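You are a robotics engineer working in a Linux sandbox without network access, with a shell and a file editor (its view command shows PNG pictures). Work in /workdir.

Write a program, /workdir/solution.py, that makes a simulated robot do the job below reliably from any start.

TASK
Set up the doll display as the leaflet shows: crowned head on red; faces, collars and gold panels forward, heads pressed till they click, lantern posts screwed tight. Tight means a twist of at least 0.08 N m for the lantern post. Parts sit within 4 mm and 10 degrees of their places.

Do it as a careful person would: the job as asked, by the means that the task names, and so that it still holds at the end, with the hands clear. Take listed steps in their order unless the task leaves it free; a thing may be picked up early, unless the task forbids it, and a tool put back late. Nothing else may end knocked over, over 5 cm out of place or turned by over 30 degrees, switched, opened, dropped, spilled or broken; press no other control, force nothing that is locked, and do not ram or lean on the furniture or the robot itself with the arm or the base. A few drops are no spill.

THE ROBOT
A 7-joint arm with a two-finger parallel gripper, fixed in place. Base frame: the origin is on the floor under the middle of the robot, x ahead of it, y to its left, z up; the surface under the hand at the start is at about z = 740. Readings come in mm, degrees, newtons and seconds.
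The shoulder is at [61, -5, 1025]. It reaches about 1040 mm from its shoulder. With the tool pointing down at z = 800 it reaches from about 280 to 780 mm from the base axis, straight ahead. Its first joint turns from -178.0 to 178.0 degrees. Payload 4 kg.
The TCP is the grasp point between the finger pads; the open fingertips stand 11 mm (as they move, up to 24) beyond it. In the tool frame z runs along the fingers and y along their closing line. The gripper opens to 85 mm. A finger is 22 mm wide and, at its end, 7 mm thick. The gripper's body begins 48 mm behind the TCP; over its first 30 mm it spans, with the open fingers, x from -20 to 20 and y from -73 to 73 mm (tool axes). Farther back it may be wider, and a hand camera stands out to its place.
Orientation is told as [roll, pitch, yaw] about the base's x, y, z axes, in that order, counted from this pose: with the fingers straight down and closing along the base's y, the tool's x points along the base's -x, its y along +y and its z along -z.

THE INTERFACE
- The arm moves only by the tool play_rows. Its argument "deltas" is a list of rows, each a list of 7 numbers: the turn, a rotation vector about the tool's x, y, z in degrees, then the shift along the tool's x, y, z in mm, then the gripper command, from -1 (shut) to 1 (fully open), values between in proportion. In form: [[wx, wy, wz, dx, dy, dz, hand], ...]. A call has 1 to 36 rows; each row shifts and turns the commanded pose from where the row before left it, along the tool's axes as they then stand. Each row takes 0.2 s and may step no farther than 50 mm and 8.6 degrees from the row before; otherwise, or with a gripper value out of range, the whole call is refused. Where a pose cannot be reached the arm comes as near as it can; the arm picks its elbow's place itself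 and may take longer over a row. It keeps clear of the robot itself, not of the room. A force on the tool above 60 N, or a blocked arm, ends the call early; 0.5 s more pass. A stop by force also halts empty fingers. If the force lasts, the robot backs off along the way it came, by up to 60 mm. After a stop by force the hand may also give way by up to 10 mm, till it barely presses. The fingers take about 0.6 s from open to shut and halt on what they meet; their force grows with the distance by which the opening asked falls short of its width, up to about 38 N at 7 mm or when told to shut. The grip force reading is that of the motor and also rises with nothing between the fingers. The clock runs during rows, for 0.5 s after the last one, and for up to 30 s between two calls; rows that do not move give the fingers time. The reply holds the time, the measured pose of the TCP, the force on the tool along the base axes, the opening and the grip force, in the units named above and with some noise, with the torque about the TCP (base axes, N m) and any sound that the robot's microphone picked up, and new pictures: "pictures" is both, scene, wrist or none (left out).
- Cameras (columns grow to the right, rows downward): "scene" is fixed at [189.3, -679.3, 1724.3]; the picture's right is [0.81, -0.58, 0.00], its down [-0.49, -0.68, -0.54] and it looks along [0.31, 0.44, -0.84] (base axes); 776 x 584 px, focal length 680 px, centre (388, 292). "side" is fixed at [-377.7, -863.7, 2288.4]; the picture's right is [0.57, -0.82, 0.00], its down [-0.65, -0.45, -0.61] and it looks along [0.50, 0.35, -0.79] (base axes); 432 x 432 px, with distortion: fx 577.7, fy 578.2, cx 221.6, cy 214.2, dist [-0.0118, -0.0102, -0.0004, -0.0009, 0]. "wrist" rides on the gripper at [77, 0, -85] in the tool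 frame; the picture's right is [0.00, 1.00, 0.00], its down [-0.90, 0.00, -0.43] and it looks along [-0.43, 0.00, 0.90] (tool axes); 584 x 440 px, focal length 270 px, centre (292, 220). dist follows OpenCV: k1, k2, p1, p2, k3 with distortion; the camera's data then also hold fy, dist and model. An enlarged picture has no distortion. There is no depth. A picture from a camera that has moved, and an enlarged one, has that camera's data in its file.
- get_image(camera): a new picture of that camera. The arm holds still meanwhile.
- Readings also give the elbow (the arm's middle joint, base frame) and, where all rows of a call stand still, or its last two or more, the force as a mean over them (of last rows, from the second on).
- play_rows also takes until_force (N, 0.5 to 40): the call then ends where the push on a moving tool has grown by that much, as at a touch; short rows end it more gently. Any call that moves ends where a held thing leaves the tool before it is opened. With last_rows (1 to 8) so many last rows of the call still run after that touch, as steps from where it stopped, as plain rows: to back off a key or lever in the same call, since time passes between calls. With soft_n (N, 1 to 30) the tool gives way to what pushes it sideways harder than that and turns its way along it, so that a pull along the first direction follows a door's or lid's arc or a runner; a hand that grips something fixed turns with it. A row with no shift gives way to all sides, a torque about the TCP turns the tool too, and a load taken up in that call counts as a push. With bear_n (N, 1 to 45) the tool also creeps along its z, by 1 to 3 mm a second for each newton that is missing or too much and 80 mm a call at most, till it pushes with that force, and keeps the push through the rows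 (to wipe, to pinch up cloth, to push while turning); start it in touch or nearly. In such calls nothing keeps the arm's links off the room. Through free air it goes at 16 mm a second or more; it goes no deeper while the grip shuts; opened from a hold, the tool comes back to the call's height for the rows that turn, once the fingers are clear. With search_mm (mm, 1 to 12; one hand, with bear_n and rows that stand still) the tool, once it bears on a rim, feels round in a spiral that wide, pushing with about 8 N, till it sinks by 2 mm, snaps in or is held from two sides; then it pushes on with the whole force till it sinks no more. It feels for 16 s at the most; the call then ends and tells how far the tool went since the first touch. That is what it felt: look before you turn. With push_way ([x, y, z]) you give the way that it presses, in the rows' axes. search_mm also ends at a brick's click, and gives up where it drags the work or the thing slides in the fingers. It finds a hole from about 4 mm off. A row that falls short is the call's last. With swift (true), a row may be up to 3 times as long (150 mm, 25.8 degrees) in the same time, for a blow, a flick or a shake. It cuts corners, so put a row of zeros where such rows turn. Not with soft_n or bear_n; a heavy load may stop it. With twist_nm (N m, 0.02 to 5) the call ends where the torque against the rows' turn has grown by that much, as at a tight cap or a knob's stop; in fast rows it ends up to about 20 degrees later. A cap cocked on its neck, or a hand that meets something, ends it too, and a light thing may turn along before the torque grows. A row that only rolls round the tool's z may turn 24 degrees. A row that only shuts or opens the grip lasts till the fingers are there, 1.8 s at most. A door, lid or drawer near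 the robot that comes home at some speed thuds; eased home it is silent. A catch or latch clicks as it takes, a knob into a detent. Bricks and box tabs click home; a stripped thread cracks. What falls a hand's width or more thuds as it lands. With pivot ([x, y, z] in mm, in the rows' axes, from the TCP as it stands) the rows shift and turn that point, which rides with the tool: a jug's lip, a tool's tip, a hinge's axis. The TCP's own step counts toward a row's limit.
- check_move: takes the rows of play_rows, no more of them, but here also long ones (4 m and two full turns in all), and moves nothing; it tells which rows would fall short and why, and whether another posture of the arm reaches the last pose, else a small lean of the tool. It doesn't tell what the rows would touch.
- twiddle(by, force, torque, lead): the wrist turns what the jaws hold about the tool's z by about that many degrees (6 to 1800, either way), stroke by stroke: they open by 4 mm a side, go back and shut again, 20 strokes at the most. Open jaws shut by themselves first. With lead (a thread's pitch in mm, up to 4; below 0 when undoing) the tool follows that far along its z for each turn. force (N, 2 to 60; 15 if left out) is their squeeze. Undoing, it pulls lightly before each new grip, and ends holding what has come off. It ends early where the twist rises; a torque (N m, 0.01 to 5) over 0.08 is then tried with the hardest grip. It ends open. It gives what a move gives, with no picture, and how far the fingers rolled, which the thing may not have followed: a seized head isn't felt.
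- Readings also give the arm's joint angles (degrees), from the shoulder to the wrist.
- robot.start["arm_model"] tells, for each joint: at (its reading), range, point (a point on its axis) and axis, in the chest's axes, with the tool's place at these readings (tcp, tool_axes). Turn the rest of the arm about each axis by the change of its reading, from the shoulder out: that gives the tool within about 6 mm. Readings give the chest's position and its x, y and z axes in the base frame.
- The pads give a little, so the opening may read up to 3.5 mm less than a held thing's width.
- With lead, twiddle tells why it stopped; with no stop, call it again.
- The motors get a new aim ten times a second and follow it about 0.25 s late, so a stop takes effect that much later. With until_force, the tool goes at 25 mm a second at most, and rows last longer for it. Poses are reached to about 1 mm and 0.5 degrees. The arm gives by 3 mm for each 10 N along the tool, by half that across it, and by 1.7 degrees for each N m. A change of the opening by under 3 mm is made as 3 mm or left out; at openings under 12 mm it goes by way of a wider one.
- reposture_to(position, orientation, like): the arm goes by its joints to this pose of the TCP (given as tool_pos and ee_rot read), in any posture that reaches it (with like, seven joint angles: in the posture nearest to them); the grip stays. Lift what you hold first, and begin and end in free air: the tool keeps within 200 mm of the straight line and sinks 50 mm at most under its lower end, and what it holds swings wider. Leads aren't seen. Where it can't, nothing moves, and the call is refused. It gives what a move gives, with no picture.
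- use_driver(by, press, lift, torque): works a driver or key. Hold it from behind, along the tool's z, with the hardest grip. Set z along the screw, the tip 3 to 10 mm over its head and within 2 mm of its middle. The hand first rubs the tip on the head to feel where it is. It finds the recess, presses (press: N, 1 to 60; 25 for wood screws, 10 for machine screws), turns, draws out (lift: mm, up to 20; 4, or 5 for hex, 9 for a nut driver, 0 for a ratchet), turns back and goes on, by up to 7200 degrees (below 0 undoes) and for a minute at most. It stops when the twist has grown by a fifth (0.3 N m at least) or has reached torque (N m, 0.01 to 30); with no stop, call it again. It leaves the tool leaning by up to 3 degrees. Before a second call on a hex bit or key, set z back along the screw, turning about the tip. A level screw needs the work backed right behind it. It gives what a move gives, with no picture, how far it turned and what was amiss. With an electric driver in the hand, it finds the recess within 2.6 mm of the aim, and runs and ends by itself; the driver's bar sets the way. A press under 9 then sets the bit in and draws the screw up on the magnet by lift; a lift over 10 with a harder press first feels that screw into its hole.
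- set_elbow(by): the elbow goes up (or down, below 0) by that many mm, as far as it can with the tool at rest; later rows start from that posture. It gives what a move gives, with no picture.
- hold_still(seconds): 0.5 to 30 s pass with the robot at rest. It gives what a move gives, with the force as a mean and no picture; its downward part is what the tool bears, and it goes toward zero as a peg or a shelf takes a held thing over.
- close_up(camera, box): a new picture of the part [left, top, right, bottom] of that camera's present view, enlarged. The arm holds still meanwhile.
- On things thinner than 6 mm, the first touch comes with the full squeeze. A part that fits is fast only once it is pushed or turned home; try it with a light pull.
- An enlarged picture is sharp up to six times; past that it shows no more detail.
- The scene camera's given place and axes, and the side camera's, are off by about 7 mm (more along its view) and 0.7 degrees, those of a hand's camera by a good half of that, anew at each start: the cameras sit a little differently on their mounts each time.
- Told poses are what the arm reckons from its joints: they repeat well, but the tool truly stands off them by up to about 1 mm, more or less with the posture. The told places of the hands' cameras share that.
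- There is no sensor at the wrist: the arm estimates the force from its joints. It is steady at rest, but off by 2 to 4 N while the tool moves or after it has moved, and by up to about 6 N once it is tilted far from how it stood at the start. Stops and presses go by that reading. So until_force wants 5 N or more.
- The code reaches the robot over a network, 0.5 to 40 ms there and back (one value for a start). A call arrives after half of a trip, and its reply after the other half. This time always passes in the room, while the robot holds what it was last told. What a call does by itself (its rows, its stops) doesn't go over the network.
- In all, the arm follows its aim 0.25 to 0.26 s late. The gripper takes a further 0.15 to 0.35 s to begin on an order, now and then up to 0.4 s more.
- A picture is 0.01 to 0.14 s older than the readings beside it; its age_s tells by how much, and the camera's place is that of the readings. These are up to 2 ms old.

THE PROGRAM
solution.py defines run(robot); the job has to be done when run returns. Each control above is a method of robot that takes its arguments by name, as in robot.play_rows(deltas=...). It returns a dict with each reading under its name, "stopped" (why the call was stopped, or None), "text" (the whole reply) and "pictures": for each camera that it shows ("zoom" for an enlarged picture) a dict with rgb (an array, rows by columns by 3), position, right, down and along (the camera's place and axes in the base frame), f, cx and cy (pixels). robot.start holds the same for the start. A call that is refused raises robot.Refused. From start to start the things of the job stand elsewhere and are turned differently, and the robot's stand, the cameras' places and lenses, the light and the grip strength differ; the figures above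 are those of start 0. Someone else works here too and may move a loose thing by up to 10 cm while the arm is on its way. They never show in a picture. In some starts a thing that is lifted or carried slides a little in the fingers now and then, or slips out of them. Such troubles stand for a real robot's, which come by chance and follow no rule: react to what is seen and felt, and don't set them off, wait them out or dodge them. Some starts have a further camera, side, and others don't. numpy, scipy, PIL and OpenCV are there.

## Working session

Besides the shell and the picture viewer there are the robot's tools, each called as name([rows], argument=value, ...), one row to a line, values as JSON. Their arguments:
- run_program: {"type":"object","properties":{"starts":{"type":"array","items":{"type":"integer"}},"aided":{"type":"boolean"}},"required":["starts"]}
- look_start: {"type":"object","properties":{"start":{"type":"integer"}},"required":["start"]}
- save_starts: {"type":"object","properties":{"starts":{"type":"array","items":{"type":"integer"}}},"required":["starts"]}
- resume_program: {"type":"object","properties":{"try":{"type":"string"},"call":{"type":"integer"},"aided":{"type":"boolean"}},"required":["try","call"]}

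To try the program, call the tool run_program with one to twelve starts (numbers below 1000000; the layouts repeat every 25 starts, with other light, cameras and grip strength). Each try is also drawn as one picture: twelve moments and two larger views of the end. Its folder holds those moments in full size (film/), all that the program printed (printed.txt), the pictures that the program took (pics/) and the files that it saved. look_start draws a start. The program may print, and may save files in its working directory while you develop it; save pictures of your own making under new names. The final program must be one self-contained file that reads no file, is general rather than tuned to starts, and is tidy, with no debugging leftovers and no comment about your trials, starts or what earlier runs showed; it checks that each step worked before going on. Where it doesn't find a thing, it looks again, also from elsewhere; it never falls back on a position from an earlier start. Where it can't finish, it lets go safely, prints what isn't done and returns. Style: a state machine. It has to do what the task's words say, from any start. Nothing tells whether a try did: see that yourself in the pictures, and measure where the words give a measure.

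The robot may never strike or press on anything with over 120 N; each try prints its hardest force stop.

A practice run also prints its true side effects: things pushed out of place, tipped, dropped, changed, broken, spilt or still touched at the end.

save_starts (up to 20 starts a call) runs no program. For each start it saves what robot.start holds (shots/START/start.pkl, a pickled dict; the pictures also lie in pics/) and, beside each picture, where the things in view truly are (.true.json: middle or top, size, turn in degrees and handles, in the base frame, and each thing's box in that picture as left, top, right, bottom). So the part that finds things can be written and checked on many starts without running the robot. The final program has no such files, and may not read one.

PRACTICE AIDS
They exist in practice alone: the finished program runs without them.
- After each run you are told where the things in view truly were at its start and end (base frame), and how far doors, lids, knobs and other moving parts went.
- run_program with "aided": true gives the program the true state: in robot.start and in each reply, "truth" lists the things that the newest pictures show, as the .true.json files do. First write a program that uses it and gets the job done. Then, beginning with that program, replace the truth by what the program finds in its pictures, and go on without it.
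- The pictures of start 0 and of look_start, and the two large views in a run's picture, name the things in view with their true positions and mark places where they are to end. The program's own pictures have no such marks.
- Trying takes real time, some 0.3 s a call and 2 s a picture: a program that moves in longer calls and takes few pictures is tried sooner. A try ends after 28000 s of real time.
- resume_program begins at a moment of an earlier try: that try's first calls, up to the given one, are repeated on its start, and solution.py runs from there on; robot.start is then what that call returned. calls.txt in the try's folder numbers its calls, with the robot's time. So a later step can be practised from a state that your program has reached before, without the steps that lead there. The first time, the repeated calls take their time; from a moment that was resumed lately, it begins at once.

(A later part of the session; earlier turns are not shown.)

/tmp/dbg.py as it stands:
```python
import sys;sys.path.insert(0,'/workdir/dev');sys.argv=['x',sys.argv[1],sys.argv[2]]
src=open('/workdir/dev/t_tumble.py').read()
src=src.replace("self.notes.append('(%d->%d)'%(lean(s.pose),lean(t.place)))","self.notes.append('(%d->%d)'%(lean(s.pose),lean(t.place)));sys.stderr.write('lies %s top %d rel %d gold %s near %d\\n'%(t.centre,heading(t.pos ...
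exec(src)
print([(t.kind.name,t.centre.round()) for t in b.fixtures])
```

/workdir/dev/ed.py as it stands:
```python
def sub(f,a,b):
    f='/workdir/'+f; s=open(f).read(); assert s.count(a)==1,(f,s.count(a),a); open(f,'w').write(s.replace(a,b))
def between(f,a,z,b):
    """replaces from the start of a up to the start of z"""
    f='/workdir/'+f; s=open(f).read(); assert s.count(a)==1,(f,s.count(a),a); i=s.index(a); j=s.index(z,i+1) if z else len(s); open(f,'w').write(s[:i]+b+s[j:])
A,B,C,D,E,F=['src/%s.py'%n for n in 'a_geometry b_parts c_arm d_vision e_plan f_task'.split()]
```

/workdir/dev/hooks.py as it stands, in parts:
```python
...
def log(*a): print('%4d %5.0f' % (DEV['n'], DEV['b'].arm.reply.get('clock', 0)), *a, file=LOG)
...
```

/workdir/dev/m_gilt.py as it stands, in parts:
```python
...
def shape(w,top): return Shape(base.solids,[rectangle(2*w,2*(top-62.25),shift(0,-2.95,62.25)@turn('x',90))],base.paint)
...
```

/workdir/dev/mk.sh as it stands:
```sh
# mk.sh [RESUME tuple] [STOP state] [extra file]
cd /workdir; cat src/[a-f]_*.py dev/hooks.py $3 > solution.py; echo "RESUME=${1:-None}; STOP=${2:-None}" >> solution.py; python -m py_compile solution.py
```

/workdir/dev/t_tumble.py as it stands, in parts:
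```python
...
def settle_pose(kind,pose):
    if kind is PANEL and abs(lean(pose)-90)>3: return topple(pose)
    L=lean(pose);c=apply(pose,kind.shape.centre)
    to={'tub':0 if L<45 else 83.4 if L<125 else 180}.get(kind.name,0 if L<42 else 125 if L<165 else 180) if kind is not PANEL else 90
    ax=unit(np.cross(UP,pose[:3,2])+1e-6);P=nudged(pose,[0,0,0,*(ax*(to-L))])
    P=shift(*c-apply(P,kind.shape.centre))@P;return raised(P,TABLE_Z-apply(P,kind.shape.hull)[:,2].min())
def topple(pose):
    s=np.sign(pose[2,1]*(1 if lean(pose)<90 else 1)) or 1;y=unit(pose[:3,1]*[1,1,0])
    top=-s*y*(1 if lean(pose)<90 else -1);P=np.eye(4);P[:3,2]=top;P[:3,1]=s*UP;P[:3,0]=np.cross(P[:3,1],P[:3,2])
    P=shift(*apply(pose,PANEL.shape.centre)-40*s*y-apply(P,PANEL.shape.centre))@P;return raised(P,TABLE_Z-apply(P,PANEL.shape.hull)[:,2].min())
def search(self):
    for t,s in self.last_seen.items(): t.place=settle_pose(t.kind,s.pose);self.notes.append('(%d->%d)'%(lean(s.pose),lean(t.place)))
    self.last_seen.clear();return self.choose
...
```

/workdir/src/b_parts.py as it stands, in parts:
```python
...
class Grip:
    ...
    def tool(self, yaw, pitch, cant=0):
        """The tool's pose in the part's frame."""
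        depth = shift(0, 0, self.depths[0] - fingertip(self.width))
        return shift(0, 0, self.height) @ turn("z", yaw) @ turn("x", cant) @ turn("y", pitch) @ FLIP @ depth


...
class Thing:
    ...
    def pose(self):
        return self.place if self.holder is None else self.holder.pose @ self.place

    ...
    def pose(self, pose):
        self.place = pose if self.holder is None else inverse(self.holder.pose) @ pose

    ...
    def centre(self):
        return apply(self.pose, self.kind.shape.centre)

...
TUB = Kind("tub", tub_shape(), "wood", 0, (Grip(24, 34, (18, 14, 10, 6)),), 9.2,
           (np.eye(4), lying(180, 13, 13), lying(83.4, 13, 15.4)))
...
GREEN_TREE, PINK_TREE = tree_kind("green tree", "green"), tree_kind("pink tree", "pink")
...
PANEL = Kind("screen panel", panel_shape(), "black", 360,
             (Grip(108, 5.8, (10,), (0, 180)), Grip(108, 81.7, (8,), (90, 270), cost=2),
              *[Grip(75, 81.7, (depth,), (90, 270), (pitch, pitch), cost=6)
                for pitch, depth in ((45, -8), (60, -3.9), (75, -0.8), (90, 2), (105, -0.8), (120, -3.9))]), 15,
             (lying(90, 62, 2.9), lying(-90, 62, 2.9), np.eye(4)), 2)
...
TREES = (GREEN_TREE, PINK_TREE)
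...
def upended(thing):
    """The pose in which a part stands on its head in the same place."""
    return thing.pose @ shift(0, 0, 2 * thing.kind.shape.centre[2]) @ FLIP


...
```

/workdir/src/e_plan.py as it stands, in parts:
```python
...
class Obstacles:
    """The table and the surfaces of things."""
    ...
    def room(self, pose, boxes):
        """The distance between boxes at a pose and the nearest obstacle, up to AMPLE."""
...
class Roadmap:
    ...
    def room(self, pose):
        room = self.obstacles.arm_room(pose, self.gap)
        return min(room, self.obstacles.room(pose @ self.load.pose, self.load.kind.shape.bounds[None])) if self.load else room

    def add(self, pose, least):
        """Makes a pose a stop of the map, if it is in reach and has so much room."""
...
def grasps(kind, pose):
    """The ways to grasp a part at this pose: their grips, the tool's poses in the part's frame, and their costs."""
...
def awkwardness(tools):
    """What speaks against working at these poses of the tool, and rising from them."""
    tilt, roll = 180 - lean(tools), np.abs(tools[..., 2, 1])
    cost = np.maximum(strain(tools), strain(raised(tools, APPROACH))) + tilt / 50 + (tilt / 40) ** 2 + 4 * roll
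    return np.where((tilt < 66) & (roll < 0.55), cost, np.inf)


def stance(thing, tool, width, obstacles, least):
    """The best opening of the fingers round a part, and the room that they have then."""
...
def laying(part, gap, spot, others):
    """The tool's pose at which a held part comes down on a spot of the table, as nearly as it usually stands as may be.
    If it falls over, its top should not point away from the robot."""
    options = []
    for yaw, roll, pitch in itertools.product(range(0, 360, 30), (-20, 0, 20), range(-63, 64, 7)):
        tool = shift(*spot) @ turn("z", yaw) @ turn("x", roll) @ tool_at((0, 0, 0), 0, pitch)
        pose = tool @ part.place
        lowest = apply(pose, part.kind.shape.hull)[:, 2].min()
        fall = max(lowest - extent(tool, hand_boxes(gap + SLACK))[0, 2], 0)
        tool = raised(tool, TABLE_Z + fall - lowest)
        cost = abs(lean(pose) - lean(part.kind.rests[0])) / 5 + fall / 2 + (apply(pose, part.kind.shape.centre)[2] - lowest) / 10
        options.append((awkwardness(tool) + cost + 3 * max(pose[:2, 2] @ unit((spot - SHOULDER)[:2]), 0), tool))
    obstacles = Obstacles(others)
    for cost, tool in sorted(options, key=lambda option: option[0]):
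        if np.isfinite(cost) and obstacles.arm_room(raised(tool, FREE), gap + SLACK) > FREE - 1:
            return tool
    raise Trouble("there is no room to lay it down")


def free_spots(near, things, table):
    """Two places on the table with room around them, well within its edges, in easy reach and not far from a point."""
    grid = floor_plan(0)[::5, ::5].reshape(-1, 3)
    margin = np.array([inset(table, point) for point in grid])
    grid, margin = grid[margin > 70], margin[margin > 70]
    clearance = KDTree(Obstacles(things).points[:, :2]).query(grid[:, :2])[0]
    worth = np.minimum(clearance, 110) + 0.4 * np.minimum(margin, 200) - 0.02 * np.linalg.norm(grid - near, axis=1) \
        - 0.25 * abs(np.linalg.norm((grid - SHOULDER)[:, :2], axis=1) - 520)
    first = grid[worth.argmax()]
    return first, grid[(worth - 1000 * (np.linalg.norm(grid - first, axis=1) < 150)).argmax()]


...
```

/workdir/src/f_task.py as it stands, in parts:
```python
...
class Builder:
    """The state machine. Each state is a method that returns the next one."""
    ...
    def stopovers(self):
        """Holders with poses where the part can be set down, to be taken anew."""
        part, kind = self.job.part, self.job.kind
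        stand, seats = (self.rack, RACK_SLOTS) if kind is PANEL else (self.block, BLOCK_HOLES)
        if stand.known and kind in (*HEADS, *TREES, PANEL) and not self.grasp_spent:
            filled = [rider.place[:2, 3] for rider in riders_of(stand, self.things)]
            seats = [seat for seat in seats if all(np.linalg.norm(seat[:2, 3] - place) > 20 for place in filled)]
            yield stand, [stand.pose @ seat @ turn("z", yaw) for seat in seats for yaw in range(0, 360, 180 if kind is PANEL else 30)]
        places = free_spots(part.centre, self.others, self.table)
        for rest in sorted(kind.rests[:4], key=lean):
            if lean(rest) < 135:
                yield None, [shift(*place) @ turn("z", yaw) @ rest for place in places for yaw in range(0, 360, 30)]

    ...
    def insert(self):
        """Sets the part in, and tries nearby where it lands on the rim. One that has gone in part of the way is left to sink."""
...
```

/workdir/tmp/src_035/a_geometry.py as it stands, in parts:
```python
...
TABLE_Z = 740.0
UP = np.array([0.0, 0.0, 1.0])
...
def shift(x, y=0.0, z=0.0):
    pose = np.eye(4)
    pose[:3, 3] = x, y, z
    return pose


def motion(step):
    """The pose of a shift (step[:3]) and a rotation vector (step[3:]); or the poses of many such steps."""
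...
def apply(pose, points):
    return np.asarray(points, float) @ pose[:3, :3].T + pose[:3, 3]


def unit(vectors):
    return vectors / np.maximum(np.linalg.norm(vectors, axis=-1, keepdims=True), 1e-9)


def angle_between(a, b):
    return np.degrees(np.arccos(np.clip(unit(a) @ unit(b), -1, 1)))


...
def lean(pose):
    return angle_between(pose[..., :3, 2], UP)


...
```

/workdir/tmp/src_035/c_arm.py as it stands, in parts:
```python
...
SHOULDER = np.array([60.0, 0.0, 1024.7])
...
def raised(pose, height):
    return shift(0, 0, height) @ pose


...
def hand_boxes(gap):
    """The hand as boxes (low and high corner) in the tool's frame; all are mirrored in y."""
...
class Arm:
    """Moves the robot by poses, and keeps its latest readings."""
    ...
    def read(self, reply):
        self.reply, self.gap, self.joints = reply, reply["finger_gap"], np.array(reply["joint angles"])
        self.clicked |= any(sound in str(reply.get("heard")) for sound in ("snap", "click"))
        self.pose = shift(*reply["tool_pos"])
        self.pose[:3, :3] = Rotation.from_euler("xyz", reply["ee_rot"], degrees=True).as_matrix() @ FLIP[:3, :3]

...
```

```bash
cd /workdir/dev; cat >> /tmp/dbg.py <<'E'
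p=b.jobs[k].part
if p.holder is b.arm or p.place is None: p.holder=None;p.place=LAST
print(p.pose)
g,t,c=grasps(PANEL,p.pose);a=awkwardness(p.pose@t);O=Obstacles(b.others)
for i in np.nonzero(np.isfinite(a))[0]:
    print(g[i].width,g[i].height,'tilt',round(180-lean(p.pose@t[i])),'pitch',round(180-lean(t[i])),round(a[i],1),stance(p,p.pose@t[i],g[i].width,O,.1),round(Obstacles([p]).room(p.pose@t[i],hand_boxes(18)),1))
E
sed -i 's/^exec(src)/src=src.replace("self.last_seen.clear();","globals().update(LAST=t.place);self.last_seen.clear();");exec(src)/' /tmp/dbg.py; python /tmp/dbg.py slot2 0 2>/dev/null | cut -c1-200 | tail -32
```

```text
slot2 0 FAIL r 572 cpu 9 least 1.0 | pluck x13; put_down x13; (90->90) x7; (89->90) x6
[('plinth', array([560., -25., 767.])), ('rack', array([574., 214., 753.])), ('block', array([ 594., -279.,  750.])), ('leaflet', array([ 818., -464.,  866.]))]
[[  0.    0.5  -0.9 552.2]
 [ -0.   -0.9  -0.5 410.2]
 [ -1.    0.    0.  780.9]
 [  0.    0.    0.    1. ]]
5.8 108 tilt 30 pitch 120 2.5 (0.0, -inf) -11.2
5.8 108 tilt 22 pitch 112 1.0 (0.0, -inf) -7.9
5.8 108 tilt 15 pitch 105 0.5 (0.0, -inf) -4.7
5.8 108 tilt 8 pitch 98 0.2 (0.0, -inf) -1.6
5.8 108 tilt 0 pitch 90 0.0 (27.8, np.float64(1.8280919145421493)) 1.3
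5.8 108 tilt 8 pitch 82 0.3 (27.8, np.float64(0.27780058959968557)) -0.3
5.8 108 tilt 15 pitch 75 1.1 (0.0, -inf) -1.1
5.8 108 tilt 15 pitch 75 2.2 (0.0, -inf) -1.1
5.8 108 tilt 8 pitch 82 1.9 (27.8, np.float64(0.27780058959968557)) -0.3
5.8 108 tilt 0 pitch 90 2.0 (27.8, np.float64(1.8280919145421493)) 1.3
5.8 108 tilt 7 pitch 97 2.4 (0.0, -inf) -1.6
5.8 108 tilt 15 pitch 105 2.8 (0.0, -inf) -4.7
5.8 108 tilt 22 pitch 112 3.3 (0.0, -inf) -7.9
5.8 108 tilt 30 pitch 120 4.8 (0.0, -inf) -11.2
```

```bash
cd /workdir; python - <<'E'
import sys;sys.path.insert(0,'dev')
from ed import *
sub(E,'''    options = []
    for yaw, roll, pitch in itertools.product(range(0, 360, 30), (-20, 0, 20), range(-63, 64, 7)):''','''    options, rests = [], np.array(part.kind.rest_groups[0])
    for yaw, roll, pitch in itertools.product(range(0, 360, 30), (-20, 0, 20), range(-63, 64, 7)):''')
sub(E,'''        cost = abs(lean(pose) - lean(part.kind.rests[0])) / 5 + fall / 2 + (apply(pose, part.kind.shape.centre)[2] - lowest) / 10
''','''        tipped = angle_between(rests[:, 2, :3], pose[2, :3]) if part.kind.period else abs(lean(rests) - lean(pose))
        cost = tipped.min() / 5 + fall / 2 + (apply(pose, part.kind.shape.centre)[2] - lowest) / 10
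''')
sub(E,'''def free_spots(near, things, table):
    """Two places on the table with room around them, well within its edges, in easy reach and not far from a point."""''',
'''def free_spots(part, things, table):
    """Two places on the table with room for a part, well within its edges, in easy reach and not far from where it is."""''')
sub(E,'''    worth = np.minimum(clearance, 110) + 0.4 * np.minimum(margin, 200) - 0.02 * np.linalg.norm(grid - near, axis=1) \\
        - 0.25 * abs(np.linalg.norm((grid - SHOULDER)[:, :2], axis=1) - 520)
''','''    worth = np.minimum(clearance, 70 + 1.5 * part.kind.shape.radius) + 0.4 * np.minimum(margin, 200)
    worth -= 0.25 * abs(np.linalg.norm((grid - SHOULDER)[:, :2], axis=1) - 520) + 0.02 * np.linalg.norm(grid - part.centre, axis=1)
''')
s=open(F).read();print(s.count('free_spots(part.centre'));open(F,'w').write(s.replace('free_spots(part.centre','free_spots(part'))
s=open('dev/t_tumble.py').read()
s=s.replace("    if kind is PANEL and abs(lean(pose)-90)>3: return topple(pose)\n","    if kind is PANEL: return topple(pose)\n")
a=s.index('def topple');z=s.index('def search')
s=s[:a]+'''def topple(pose):
    pts=apply(pose,PANEL.shape.hull);low=pts[pts[:,2].argmin()];n=pose[:3,1]*np.sign(pose[2,1]+1e-9);P=pose
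    if n[2]>.08:
        step=unit(np.cross(n,UP)+1e-9)*angle_between(n,UP);P=shift(*low)@motion([0,0,0,*step])@shift(*-low)@pose
    return raised(P,TABLE_Z-apply(P,PANEL.shape.hull)[:,2].min())
'''+s[z:]
s=s.replace("'(%d->%d)'%(lean(s.pose),lean(t.place))","'(%d->%d z%d)'%(lean(s.pose),lean(t.place),t.centre[2]-740)")
open('dev/t_tumble.py','w').write(s)
E
cd dev; (timeout 500 python t_tumble.py slot2,rack,panel 0 3 6 7 15 21 24 & timeout 500 python t_tumble.py slot3,stand,slot1 0 3 6 7 15 21 24; wait) 2>&1 | cut -c1-200 | sort
```

```text
2
panel 0 ok r 336 cpu 0 least 0.8 | lean 5w; park panel rack; lean 5
panel 15 ok r 503 cpu 0 least 0.8 | park panel 0; lean 4
panel 21 ok r 442 cpu 0 least 0.8 | park panel 0; lean 5; !release screen panel: a pose was out of reach
panel 24 ok r 451 cpu 1 least -0.8 | park panel 90; lean 8w; park panel rack; lean 4
panel 3 ok r 767 cpu 0 least 0.1 | park panel 90; park panel 0; lean 5
panel 6 ok r 489 cpu 1 least -1.1 | park panel 90; lean 8w; park panel rack; lean 5
panel 7 ok r 367 cpu 0 least 0.8 | lean 7w; park panel rack; lean 5
rack 0 ok r 556 cpu 1 least 0.8 | pluck; put_down; (95->90 z2); park panel 0; lean 5
rack 15 ok r 684 cpu 1 least 0.8 | pluck; put_down; (107->90 z2); park panel 0; lean 4
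rack 21 ok r 580 cpu 1 least -0.8 | pluck; put_down; (96->89 z2); park panel 0; lean 5
rack 24 ok r 626 cpu 1 least 0.8 | pluck; put_down; (95->90 z2); lean 5w; park panel rack; lean 4
rack 3 ok r 611 cpu 1 least -0.8 | pluck; put_down; (90->89 z2); park panel 0; lean 5
rack 6 ok r 662 cpu 1 least -0.4 | park panel 90; lean 8w; park panel rack; lean 5
rack 7 ok r 669 cpu 1 least -0.6 | park panel 90; lean 5w; park panel rack; lean 5
slot1 0 ok r 564 cpu 1 least -0.8 | pluck; put_down; (91->89 z2); lean 5w; park panel rack; lean 5
slot1 15 ok r 763 cpu 1 least 0.8 | pluck; put_down; (96->89 z2); park panel 0; lean 5
slot1 21 ok r 807 cpu 1 least 0.6 | pluck; put_down; (97->90 z2); park panel 90; park panel 0; lean 5w
slot1 24 ok r 664 cpu 1 least -1.2 | park panel 90; lean 8w
slot1 3 ok r 581 cpu 1 least -0.8 | pluck; put_down; (90->89 z2); park panel 0; lean 4
slot1 6 ok r 744 cpu 1 least 0.8 | pluck; put_down; (96->90 z2); lean 5w; park panel rack; lean 5
slot1 7 ok r 698 cpu 1 least 0.8 | pluck; put_down; (101->89 z2); lean 8w; park panel rack; lean 5
slot2 0 ok r 572 cpu 1 least -0.8 | pluck; put_down; (90->89 z2); lean 5w; park panel rack; lean 5
slot2 15 ok r 693 cpu 3 least -0.8 | pluck; put_down; (90->89 z2); park panel 0; lean 5
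slot2 21 ok r 733 cpu 3 least -0.8 | pluck; put_down; (90->90 z2); park panel 0; lean 5
slot2 24 ok r 642 cpu 2 least -0.8 | pluck; put_down; (90->89 z2); lean 5w; park panel rack; lean 5
slot2 3 ok r 589 cpu 1 least -0.8 | pluck; put_down; (89->89 z2); park panel 0; lean 5
slot2 6 ok r 657 cpu 2 least -0.8 | pluck; put_down; (159->89 z2); lean 7w
slot2 7 ok r 631 cpu 2 least -0.8 | pluck; put_down; (90->90 z2); lean 5w; park panel rack; lean 4
slot3 0 ok r 562 cpu 2 least -0.8 | pluck; put_down; (159->89 z2); lean 5w; park panel rack; lean 5
slot3 15 ok r 610 cpu 3 least -0.8 | pluck; put_down; (159->89 z2); park panel 0; lean 5
slot3 21 ok r 648 cpu 3 least -0.8 | pluck; put_down; (159->89 z2); park panel 0; lean 5
slot3 24 ok r 663 cpu 2 least -0.8 | pluck; put_down; (120->90 z2); lean 5w; park panel rack; lean 4
slot3 3 ok r 578 cpu 2 least -0.8 | pluck; put_down; (89->89 z2); park panel 0; lean 5
slot3 6 ok r 569 cpu 2 least -0.8 | pluck; put_down; (159->89 z2); lean 5w; park panel rack; lean 4
slot3 7 ok r 549 cpu 3 least -0.8 | pluck; put_down; (159->89 z2); lean 5w; park panel rack; lean 5
stand 0 ok r 689 cpu 1 least 0.8 | park panel 90; park panel 0; lean 5
stand 15 ok r 447 cpu 1 least 0.8 | pluck; put_down; (102->90 z2); park panel 0; lean 5
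stand 21 ok r 711 cpu 0 least -2.0 | park panel 90; park panel 0; lean 5
stand 24 ok r 512 cpu 1 least -0.8 | pluck; put_down; (91->89 z2); lean 5w; park panel rack; lean 4
stand 3 ok r 371 cpu 1 least 0.8 | pluck; put_down; (95->90 z2); park panel 0; lean 5
stand 6 ok r 437 cpu 1 least -1.2 | park panel 90; lean 8w; park panel rack; lean 5
stand 7 ok r 470 cpu 1 least 0.3 | park panel 90; lean 8w; park panel rack; lean 5
```

```bash
cd /workdir; cat > dev/inject3.py <<'E'
# ======== injected: panels set in upside down (450..474), trees gripped too deep (475..)
START=int(os.getcwd().split('start')[-1]);INJ=dict(rng=np.random.default_rng(START),done=set(),blind=False,flip=False)
DO=[PANEL] if START%100<75 else [TUB,*TREES]
_choose=Builder.choose
def choose(self):
    self.jobs=[j for j in self.jobs if j.kind in DO]
    if self.job not in self.jobs: self.job=self.jobs[0]
    return _choose(self)
Builder.choose=choose
_follow=Arm.follow
def follow(self,path,*a,**k):
    b=DEV['b'];rng=INJ['rng'];fr=sys._getframe(1)
    if fr.f_code.co_name=='travel' and fr.f_back.f_code.co_name=='carry' and b.job not in INJ['done'] and b.job.kind is PANEL:
        INJ['done'].add(b.job)
        if b.jobs.index(b.job)!=START%3:
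            n=int(len(path)*rng.uniform(0,.95));INJ['flip']=len(INJ['done'])==3 or START%3==2 and len(INJ['done'])==2
            _follow(self,path[:n]);self.opening=min(self.gap+10,85);log('  INJECT drop',b.job.kind.name,b.job.part.centre,'flip',INJ['flip'])
            _follow(self,path[n:n+2],rest=3);self.opening=0;path=path[n+2:];k['rest']=5
    return _follow(self,path,*a,**k)
Arm.follow=follow
_rb=read_blossoms
def read_blossoms(p,views,things):
    if INJ['blind'] and sys._getframe(1).f_code.co_name=='is_seated': INJ['blind']=False
    if INJ['blind']: return
    P=p.pose;_rb(p,views,things)
    if not np.allclose(P,p.pose): log('  blossoms: upended')
    if INJ['flip']: p.pose=upended(p);INJ.update(flip=False,blind=True);log('  INJECT flip')
_rd=Builder.reach_down
def reach_down(self,tool):
    if self.job.kind in TREES and self.job not in INJ['done']:
        INJ['done'].add(self.job);d=(8 if self.job.kind is GREEN_TREE else 12)+2*(START%2);tool=tool@shift(0,0,d);log('  INJECT deeper',d)
    _rd(self,tool)
Builder.reach_down=reach_down
E
bash dev/mk.sh None None dev/inject3.py
```

```text
(no output)
```

run_program(starts=[450,457,465,471,474,480,482,491], aided=true)

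```text
start 450: the program ran to its end; ended at 1074 s after 714 calls; force stops 0; side effects: none; picture: runs/037_start450/film.png
truly, at the start (base frame, mm): doll plinth middle [561.0, -25.0, 768.0], turned -93.0 degrees; screen panel middle [524.0, 215.0, 806.0], turned -91.0 degrees; screen panel middle [574.0, 215.0, 806.0], turned -91.0 degrees; screen panel middle [624.0, 214.0, 806.0], turned -91.0 degrees; rush mat middle [399.0, -148.0, 747.0], turned -124.0 degrees; blue doll body middle [461.0, 369.0, 761.0], turned -107.0 degrees; tree tub middle [471.0, -246.0, 753.0], turned -126.0 degrees; green toy tree middle [642.0, -446.0, 775.0], turned 40.0 degrees; lantern globe middle [743.0, -135.0, 757.0], turned 59.0 degrees; rush mat middle [373.0, 174.0, 747.0], turned -149.0 degrees; red doll body middle [612.0, 368.0, 761.0], turned -112.0 degrees; tree tub middle [379.0, -289.0, 753.0], turned -85.0 degrees; pink toy tree middle [413.0, -52.0, 775.0], turned 61.0 degrees; lantern globe middle [341.0, -32.0, 757.0], turned -2.0 degrees; capped doll head middle [447.0, -441.0, 754.0], turned 18.0 degrees; lantern post middle [643.0, -355.0, 752.0], turned 171.0 degrees
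truly, at the end (base frame, mm): doll plinth middle [561.0, -25.0, 768.0], turned -93.0 degrees; screen panel middle [438.0, 554.0, 743.0], turned -176.0 degrees; screen panel middle [632.0, -30.0, 826.0], turned -93.0 degrees; screen panel middle [622.0, 60.0, 826.0], turned -73.0 degrees; rush mat middle [399.0, -148.0, 747.0], turned -124.0 degrees; blue doll body middle [461.0, 369.0, 761.0], turned -107.0 degrees; tree tub middle [471.0, -246.0, 753.0], turned -126.0 degrees; green toy tree middle [642.0, -446.0, 775.0], turned 40.0 degrees; lantern globe middle [743.0, -135.0, 757.0], turned 59.0 degrees; rush mat middle [373.0, 174.0, 747.0], turned -149.0 degrees; red doll body middle [612.0, 368.0, 761.0], turned -112.0 degrees; tree tub middle [379.0, -289.0, 753.0], turned -85.0 degrees; pink toy tree middle [413.0, -52.0, 775.0], turned 61.0 degrees; lantern globe middle [341.0, -32.0, 757.0], turned -2.0 degrees; capped doll head middle [447.0, -441.0, 754.0], turned 18.0 degrees; lantern post middle [643.0, -355.0, 752.0], turned 171.0 degrees
screen panel: it slipped out of the fingers
the screen panel has been moved
screen panel: it slipped out of the fingers
the screen panel has been moved
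screen panel: it slipped out of the fingers
screen panel: it slipped out of the fingers
screen panel: it does not sit in its place
screen panel: it did not go into its place
screen panel: there is no room to lean it
Not done: screen panel

start 457: the program ran to its end; ended at 274 s after 184 calls; force stops 0; side effects: none; picture: runs/037_start457/film.png
truly, at the start (base frame, mm): doll plinth middle [645.0, 107.0, 768.0], turned -17.0 degrees; screen panel middle [591.0, 338.0, 806.0], turned -96.0 degrees; screen panel middle [641.0, 332.0, 806.0], turned -96.0 degrees; screen panel middle [690.0, 327.0, 806.0], turned -96.0 degrees; rush mat middle [435.0, 346.0, 747.0], turned 16.0 degrees; blue doll body middle [582.0, 501.0, 761.0], turned -59.0 degrees; tree tub middle [545.0, -374.0, 753.0], turned -61.0 degrees; green toy tree middle [647.0, -319.0, 775.0], turned 115.0 degrees; lantern globe middle [732.0, -325.0, 757.0], turned 14.0 degrees; rush mat middle [467.0, 472.0, 747.0], turned 70.0 degrees; red doll body middle [407.0, 218.0, 761.0], turned -15.0 degrees; tree tub middle [422.0, -338.0, 753.0], turned -125.0 degrees; pink toy tree middle [428.0, -110.0, 775.0], turned 153.0 degrees; lantern globe middle [421.0, -211.0, 757.0], turned 178.0 degrees; capped doll head middle [730.0, -244.0, 754.0], turned 91.0 degrees; lantern post middle [517.0, -221.0, 752.0], turned -127.0 degrees
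truly, at the end (base frame, mm): doll plinth middle [645.0, 107.0, 768.0], turned -17.0 degrees; screen panel middle [591.0, 338.0, 806.0], turned -96.0 degrees; screen panel middle [641.0, 332.0, 806.0], turned -96.0 degrees; screen panel middle [756.0, 152.0, 778.0], turned 12.0 degrees; rush mat middle [435.0, 346.0, 747.0], turned 16.0 degrees; blue doll body middle [582.0, 501.0, 761.0], turned -59.0 degrees; tree tub middle [545.0, -374.0, 753.0], turned -61.0 degrees; green toy tree middle [647.0, -319.0, 775.0], turned 115.0 degrees; lantern globe middle [732.0, -325.0, 757.0], turned 14.0 degrees; rush mat middle [467.0, 472.0, 747.0], turned 70.0 degrees; red doll body middle [407.0, 218.0, 761.0], turned -15.0 degrees; tree tub middle [422.0, -338.0, 753.0], turned -125.0 degrees; pink toy tree middle [428.0, -110.0, 775.0], turned 153.0 degrees; lantern globe middle [421.0, -211.0, 757.0], turned 178.0 degrees; capped doll head middle [730.0, -244.0, 754.0], turned 91.0 degrees; lantern post middle [517.0, -221.0, 752.0], turned -127.0 degrees
screen panel: it slipped out of the fingers
screen panel: there is no room to grasp it
screen panel: there is no room to grasp it
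screen panel: there is no room to grasp it
screen panel: there is no room to grasp it
screen panel: there is no room to grasp it
screen panel: there is no room to grasp it
screen panel: there is no room to grasp it
screen panel: there is no room to grasp it
screen panel: there is no room to grasp it
Not done: screen panel, screen panel, screen panel

start 465: the program ran to its end; ended at 285 s after 202 calls; force stops 0; side effects: none; picture: runs/037_start465/film.png
truly, at the start (base frame, mm): doll plinth middle [719.0, -21.0, 768.0], turned -156.0 degrees; screen panel middle [663.0, 203.0, 806.0], turned -72.0 degrees; screen panel middle [710.0, 219.0, 806.0], turned -72.0 degrees; screen panel middle [757.0, 235.0, 806.0], turned -72.0 degrees; rush mat middle [420.0, -155.0, 747.0], turned 9.0 degrees; blue doll body middle [423.0, 131.0, 761.0], turned 46.0 degrees; tree tub middle [652.0, -458.0, 753.0], turned 71.0 degrees; green toy tree middle [504.0, -222.0, 775.0], turned 38.0 degrees; lantern globe middle [498.0, 27.0, 757.0], turned 93.0 degrees; rush mat middle [525.0, 385.0, 747.0], turned 17.0 degrees; red doll body middle [480.0, 232.0, 761.0], turned 77.0 degrees; tree tub middle [447.0, -429.0, 753.0], turned -176.0 degrees; pink toy tree middle [648.0, -214.0, 775.0], turned 45.0 degrees; lantern globe middle [414.0, -30.0, 757.0], turned 134.0 degrees; capped doll head middle [335.0, -326.0, 754.0], turned -140.0 degrees; lantern post middle [524.0, -423.0, 752.0], turned 71.0 degrees
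truly, at the end (base frame, mm): doll plinth middle [719.0, -21.0, 768.0], turned -156.0 degrees; screen panel middle [663.0, 203.0, 806.0], turned -72.0 degrees; screen panel middle [710.0, 219.0, 806.0], turned -72.0 degrees; screen panel middle [837.0, -87.0, 768.0], turned -110.0 degrees; rush mat middle [420.0, -155.0, 747.0], turned 9.0 degrees; blue doll body middle [423.0, 131.0, 761.0], turned 46.0 degrees; tree tub middle [652.0, -458.0, 753.0], turned 71.0 degrees; green toy tree middle [504.0, -222.0, 775.0], turned 38.0 degrees; lantern globe middle [498.0, 27.0, 757.0], turned 93.0 degrees; rush mat middle [525.0, 385.0, 747.0], turned 17.0 degrees; red doll body middle [480.0, 232.0, 761.0], turned 77.0 degrees; tree tub middle [447.0, -429.0, 753.0], turned -176.0 degrees; pink toy tree middle [648.0, -214.0, 775.0], turned 45.0 degrees; lantern globe middle [414.0, -30.0, 757.0], turned 134.0 degrees; capped doll head middle [335.0, -326.0, 754.0], turned -140.0 degrees; lantern post middle [524.0, -423.0, 752.0], turned 71.0 degrees
screen panel: it does not sit in its place
screen panel: there is no room to grasp it
screen panel: there is no room to grasp it
screen panel: there is no room to grasp it
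screen panel: there is no room to grasp it
screen panel: there is no room to grasp it
screen panel: there is no room to grasp it
screen panel: there is no room to grasp it
screen panel: there is no room to grasp it
screen panel: there is no room to grasp it
Not done: screen panel, screen panel, screen panel

start 471: the program ran to its end; ended at 547 s after 364 calls; force stops 0; side effects: none; picture: runs/037_start471/film.png
truly, at the start (base frame, mm): doll plinth middle [764.0, 40.0, 768.0], turned -156.0 degrees; screen panel middle [519.0, 271.0, 806.0], turned -76.0 degrees; screen panel middle [567.0, 283.0, 806.0], turned -76.0 degrees; screen panel middle [616.0, 295.0, 806.0], turned -76.0 degrees; rush mat middle [741.0, 242.0, 747.0], turned 135.0 degrees; blue doll body middle [403.0, 291.0, 761.0], turned -11.0 degrees; tree tub middle [543.0, 113.0, 753.0], turned -83.0 degrees; green toy tree middle [745.0, -168.0, 775.0], turned 25.0 degrees; lantern globe middle [526.0, -33.0, 757.0], turned -60.0 degrees; rush mat middle [479.0, 419.0, 747.0], turned -61.0 degrees; red doll body middle [426.0, 110.0, 761.0], turned 160.0 degrees; tree tub middle [534.0, -111.0, 753.0], turned 4.0 degrees; pink toy tree middle [602.0, -166.0, 775.0], turned -60.0 degrees; lantern globe middle [427.0, -26.0, 757.0], turned -32.0 degrees; capped doll head middle [484.0, -185.0, 754.0], turned -47.0 degrees; lantern post middle [532.0, -281.0, 752.0], turned 30.0 degrees
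truly, at the end (base frame, mm): doll plinth middle [764.0, 40.0, 768.0], turned -157.0 degrees; screen panel middle [486.0, -611.0, 743.0], turned -35.0 degrees; screen panel middle [792.0, -26.0, 826.0], turned -157.0 degrees; screen panel middle [865.0, 25.0, 827.0], turned -136.0 degrees; rush mat middle [741.0, 242.0, 747.0], turned 135.0 degrees; blue doll body middle [403.0, 291.0, 761.0], turned -11.0 degrees; tree tub middle [543.0, 113.0, 753.0], turned -83.0 degrees; green toy tree middle [745.0, -168.0, 775.0], turned 25.0 degrees; lantern globe middle [526.0, -33.0, 757.0], turned -60.0 degrees; rush mat middle [479.0, 419.0, 747.0], turned -61.0 degrees; red doll body middle [426.0, 110.0, 761.0], turned 160.0 degrees; tree tub middle [534.0, -111.0, 753.0], turned 4.0 degrees; pink toy tree middle [602.0, -166.0, 775.0], turned -60.0 degrees; lantern globe middle [427.0, -26.0, 757.0], turned -32.0 degrees; capped doll head middle [484.0, -185.0, 754.0], turned -47.0 degrees; lantern post middle [532.0, -281.0, 752.0], turned 30.0 degrees
screen panel: it slipped out of the fingers
screen panel: it slipped out of the fingers
screen panel: it does not sit in its place
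screen panel: there is no room to grasp it
screen panel: there is no room to grasp it
screen panel: there is no room to grasp it
screen panel: there is no room to grasp it
screen panel: there is no room to grasp it
screen panel: there is no room to grasp it
screen panel: there is no room to grasp it
screen panel: there is no room to grasp it
Not done: screen panel

start 474: the program ran to its end; ended at 622 s after 452 calls; force stops 0; side effects: none; picture: runs/037_start474/film.png
truly, at the start (base frame, mm): doll plinth middle [774.0, -9.0, 768.0], turned 89.0 degrees; screen panel middle [586.0, 249.0, 806.0], turned -92.0 degrees; screen panel middle [636.0, 247.0, 806.0], turned -92.0 degrees; screen panel middle [685.0, 245.0, 806.0], turned -92.0 degrees; rush mat middle [547.0, 120.0, 747.0], turned 6.0 degrees; blue doll body middle [478.0, 35.0, 761.0], turned 169.0 degrees; tree tub middle [736.0, -467.0, 753.0], turned 2.0 degrees; green toy tree middle [472.0, -312.0, 775.0], turned 37.0 degrees; lantern globe middle [626.0, 66.0, 757.0], turned -92.0 degrees; rush mat middle [477.0, 204.0, 747.0], turned -43.0 degrees; red doll body middle [545.0, -47.0, 761.0], turned 13.0 degrees; tree tub middle [438.0, -121.0, 753.0], turned 163.0 degrees; pink toy tree middle [631.0, -11.0, 775.0], turned 71.0 degrees; lantern globe middle [536.0, -131.0, 757.0], turned -116.0 degrees; capped doll head middle [632.0, -157.0, 754.0], turned -119.0 degrees; lantern post middle [553.0, -243.0, 752.0], turned -81.0 degrees
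truly, at the end (base frame, mm): doll plinth middle [774.0, -9.0, 768.0], turned 89.0 degrees; screen panel middle [585.0, 249.0, 806.0], turned -92.0 degrees; screen panel middle [609.0, 14.0, 765.0], turned 63.0 degrees; screen panel middle [720.0, 80.0, 826.0], turned 69.0 degrees; rush mat middle [547.0, 120.0, 747.0], turned 6.0 degrees; blue doll body middle [478.0, 35.0, 761.0], turned 169.0 degrees; tree tub middle [736.0, -467.0, 753.0], turned 2.0 degrees; green toy tree middle [472.0, -312.0, 775.0], turned 37.0 degrees; lantern globe middle [626.0, 66.0, 757.0], turned -92.0 degrees; rush mat middle [477.0, 204.0, 747.0], turned -43.0 degrees; red doll body middle [544.0, -47.0, 761.0], turned 13.0 degrees; tree tub middle [438.0, -121.0, 753.0], turned 163.0 degrees; pink toy tree middle [595.0, -10.0, 756.0], turned 100.0 degrees; lantern globe middle [536.0, -131.0, 757.0], turned -116.0 degrees; capped doll head middle [632.0, -157.0, 754.0], turned -119.0 degrees; lantern post middle [553.0, -243.0, 752.0], turned -81.0 degrees
screen panel: it slipped out of the fingers
screen panel: there is no room to grasp it
screen panel: there is no room to grasp it
screen panel: there is no room to grasp it
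screen panel: there is no room to grasp it
screen panel: there is no room to grasp it
screen panel: there is no room to grasp it
screen panel: there is no room to grasp it
screen panel: there is no room to grasp it
screen panel: there is no room to grasp it
Not done: screen panel, screen panel

start 480: the program ran to its end; ended at 170 s after 125 calls; force stops 0; side effects: none; picture: runs/037_start480/film.png
truly, at the start (base frame, mm): doll plinth middle [560.0, 82.0, 768.0], turned -89.0 degrees; screen panel middle [511.0, 322.0, 806.0], turned -84.0 degrees; screen panel middle [561.0, 327.0, 806.0], turned -84.0 degrees; screen panel middle [611.0, 332.0, 806.0], turned -84.0 degrees; rush mat middle [611.0, 478.0, 747.0], turned -44.0 degrees; blue doll body middle [336.0, 340.0, 761.0], turned 2.0 degrees; tree tub middle [349.0, 63.0, 753.0], turned -90.0 degrees; green toy tree middle [698.0, -154.0, 775.0], turned 31.0 degrees; lantern globe middle [394.0, 4.0, 757.0], turned -15.0 degrees; rush mat middle [475.0, 496.0, 747.0], turned -128.0 degrees; red doll body middle [387.0, 220.0, 761.0], turned 103.0 degrees; tree tub middle [494.0, -223.0, 753.0], turned -160.0 degrees; pink toy tree middle [706.0, -48.0, 775.0], turned 55.0 degrees; lantern globe middle [558.0, -293.0, 757.0], turned -133.0 degrees; capped doll head middle [387.0, -399.0, 754.0], turned -128.0 degrees; lantern post middle [384.0, -158.0, 751.0], turned 143.0 degrees
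truly, at the end (base frame, mm): doll plinth middle [560.0, 82.0, 768.0], turned -89.0 degrees; screen panel middle [511.0, 322.0, 806.0], turned -84.0 degrees; screen panel middle [561.0, 327.0, 806.0], turned -84.0 degrees; screen panel middle [611.0, 332.0, 806.0], turned -84.0 degrees; rush mat middle [611.0, 478.0, 747.0], turned -44.0 degrees; blue doll body middle [336.0, 340.0, 761.0], turned 2.0 degrees; tree tub middle [501.0, -2.0, 777.0], turned -106.0 degrees; green toy tree middle [499.0, 163.0, 809.0], turned 55.0 degrees; lantern globe middle [394.0, 4.0, 757.0], turned -15.0 degrees; rush mat middle [475.0, 496.0, 747.0], turned -128.0 degrees; red doll body middle [387.0, 220.0, 761.0], turned 103.0 degrees; tree tub middle [499.0, 163.0, 777.0], turned -110.0 degrees; pink toy tree middle [502.0, -1.0, 809.0], turned 75.0 degrees; lantern globe middle [558.0, -293.0, 757.0], turned -133.0 degrees; capped doll head middle [387.0, -399.0, 754.0], turned -128.0 degrees; lantern post middle [384.0, -158.0, 751.0], turned 143.0 degrees
The display is set up.

start 482: the program ran to its end; ended at 160 s after 120 calls; force stops 0; side effects: none; picture: runs/037_start482/film.png
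truly, at the start (base frame, mm): doll plinth middle [645.0, 107.0, 768.0], turned -17.0 degrees; screen panel middle [591.0, 338.0, 806.0], turned -96.0 degrees; screen panel middle [641.0, 332.0, 806.0], turned -96.0 degrees; screen panel middle [690.0, 327.0, 806.0], turned -96.0 degrees; rush mat middle [435.0, 346.0, 747.0], turned 16.0 degrees; blue doll body middle [582.0, 501.0, 761.0], turned -59.0 degrees; tree tub middle [545.0, -374.0, 753.0], turned -61.0 degrees; green toy tree middle [647.0, -319.0, 775.0], turned 115.0 degrees; lantern globe middle [732.0, -325.0, 757.0], turned 14.0 degrees; rush mat middle [467.0, 472.0, 747.0], turned 70.0 degrees; red doll body middle [407.0, 218.0, 761.0], turned -15.0 degrees; tree tub middle [422.0, -338.0, 753.0], turned -125.0 degrees; pink toy tree middle [428.0, -110.0, 775.0], turned 153.0 degrees; lantern globe middle [421.0, -211.0, 757.0], turned 178.0 degrees; capped doll head middle [730.0, -244.0, 754.0], turned 91.0 degrees; lantern post middle [517.0, -221.0, 752.0], turned -127.0 degrees
truly, at the end (base frame, mm): doll plinth middle [645.0, 107.0, 768.0], turned -17.0 degrees; screen panel middle [591.0, 338.0, 806.0], turned -96.0 degrees; screen panel middle [641.0, 332.0, 806.0], turned -96.0 degrees; screen panel middle [690.0, 327.0, 806.0], turned -96.0 degrees; rush mat middle [435.0, 346.0, 747.0], turned 16.0 degrees; blue doll body middle [582.0, 501.0, 761.0], turned -59.0 degrees; tree tub middle [550.0, 75.0, 777.0], turned -15.0 degrees; green toy tree middle [550.0, 75.0, 809.0], turned 133.0 degrees; lantern globe middle [732.0, -325.0, 757.0], turned 14.0 degrees; rush mat middle [467.0, 472.0, 747.0], turned 70.0 degrees; red doll body middle [407.0, 218.0, 761.0], turned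 -15.0 degrees; tree tub middle [705.0, 25.0, 777.0], turned -77.0 degrees; pink toy tree middle [705.0, 25.0, 809.0], turned 173.0 degrees; lantern globe middle [421.0, -211.0, 757.0], turned 178.0 degrees; capped doll head middle [730.0, -244.0, 754.0], turned 91.0 degrees; lantern post middle [517.0, -221.0, 752.0], turned -127.0 degrees
The display is set up.

start 491: the program ran to its end; ended at 154 s after 114 calls; force stops 0; side effects: none; picture: runs/037_start491/film.png
truly, at the start (base frame, mm): doll plinth middle [596.0, 11.0, 768.0], turned -91.0 degrees; screen panel middle [595.0, 287.0, 806.0], turned -106.0 degrees; screen panel middle [643.0, 273.0, 806.0], turned -106.0 degrees; screen panel middle [691.0, 259.0, 806.0], turned -106.0 degrees; rush mat middle [374.0, 258.0, 747.0], turned -87.0 degrees; blue doll body middle [427.0, 110.0, 761.0], turned -79.0 degrees; tree tub middle [421.0, -149.0, 753.0], turned -148.0 degrees; green toy tree middle [612.0, -349.0, 775.0], turned 21.0 degrees; lantern globe middle [431.0, -52.0, 757.0], turned -101.0 degrees; rush mat middle [482.0, 376.0, 747.0], turned -162.0 degrees; red doll body middle [347.0, 135.0, 761.0], turned 129.0 degrees; tree tub middle [350.0, 13.0, 753.0], turned -178.0 degrees; pink toy tree middle [421.0, 21.0, 775.0], turned 57.0 degrees; lantern globe middle [472.0, -290.0, 757.0], turned -7.0 degrees; capped doll head middle [581.0, -450.0, 754.0], turned -22.0 degrees; lantern post middle [388.0, -372.0, 751.0], turned -58.0 degrees
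truly, at the end (base frame, mm): doll plinth middle [596.0, 11.0, 768.0], turned -91.0 degrees; screen panel middle [595.0, 287.0, 806.0], turned -106.0 degrees; screen panel middle [643.0, 273.0, 806.0], turned -106.0 degrees; screen panel middle [691.0, 259.0, 806.0], turned -106.0 degrees; rush mat middle [374.0, 258.0, 747.0], turned -87.0 degrees; blue doll body middle [427.0, 110.0, 761.0], turned -79.0 degrees; tree tub middle [537.0, 94.0, 777.0], turned -122.0 degrees; green toy tree middle [538.0, 94.0, 809.0], turned 36.0 degrees; lantern globe middle [431.0, -52.0, 757.0], turned -101.0 degrees; rush mat middle [482.0, 376.0, 747.0], turned -162.0 degrees; red doll body middle [347.0, 135.0, 761.0], turned 129.0 degrees; tree tub middle [535.0, -70.0, 777.0], turned 172.0 degrees; pink toy tree middle [535.0, -70.0, 809.0], turned 45.0 degrees; lantern globe middle [472.0, -290.0, 757.0], turned -7.0 degrees; capped doll head middle [581.0, -450.0, 754.0], turned -22.0 degrees; lantern post middle [388.0, -372.0, 751.0], turned -58.0 degrees
The display is set up.
```

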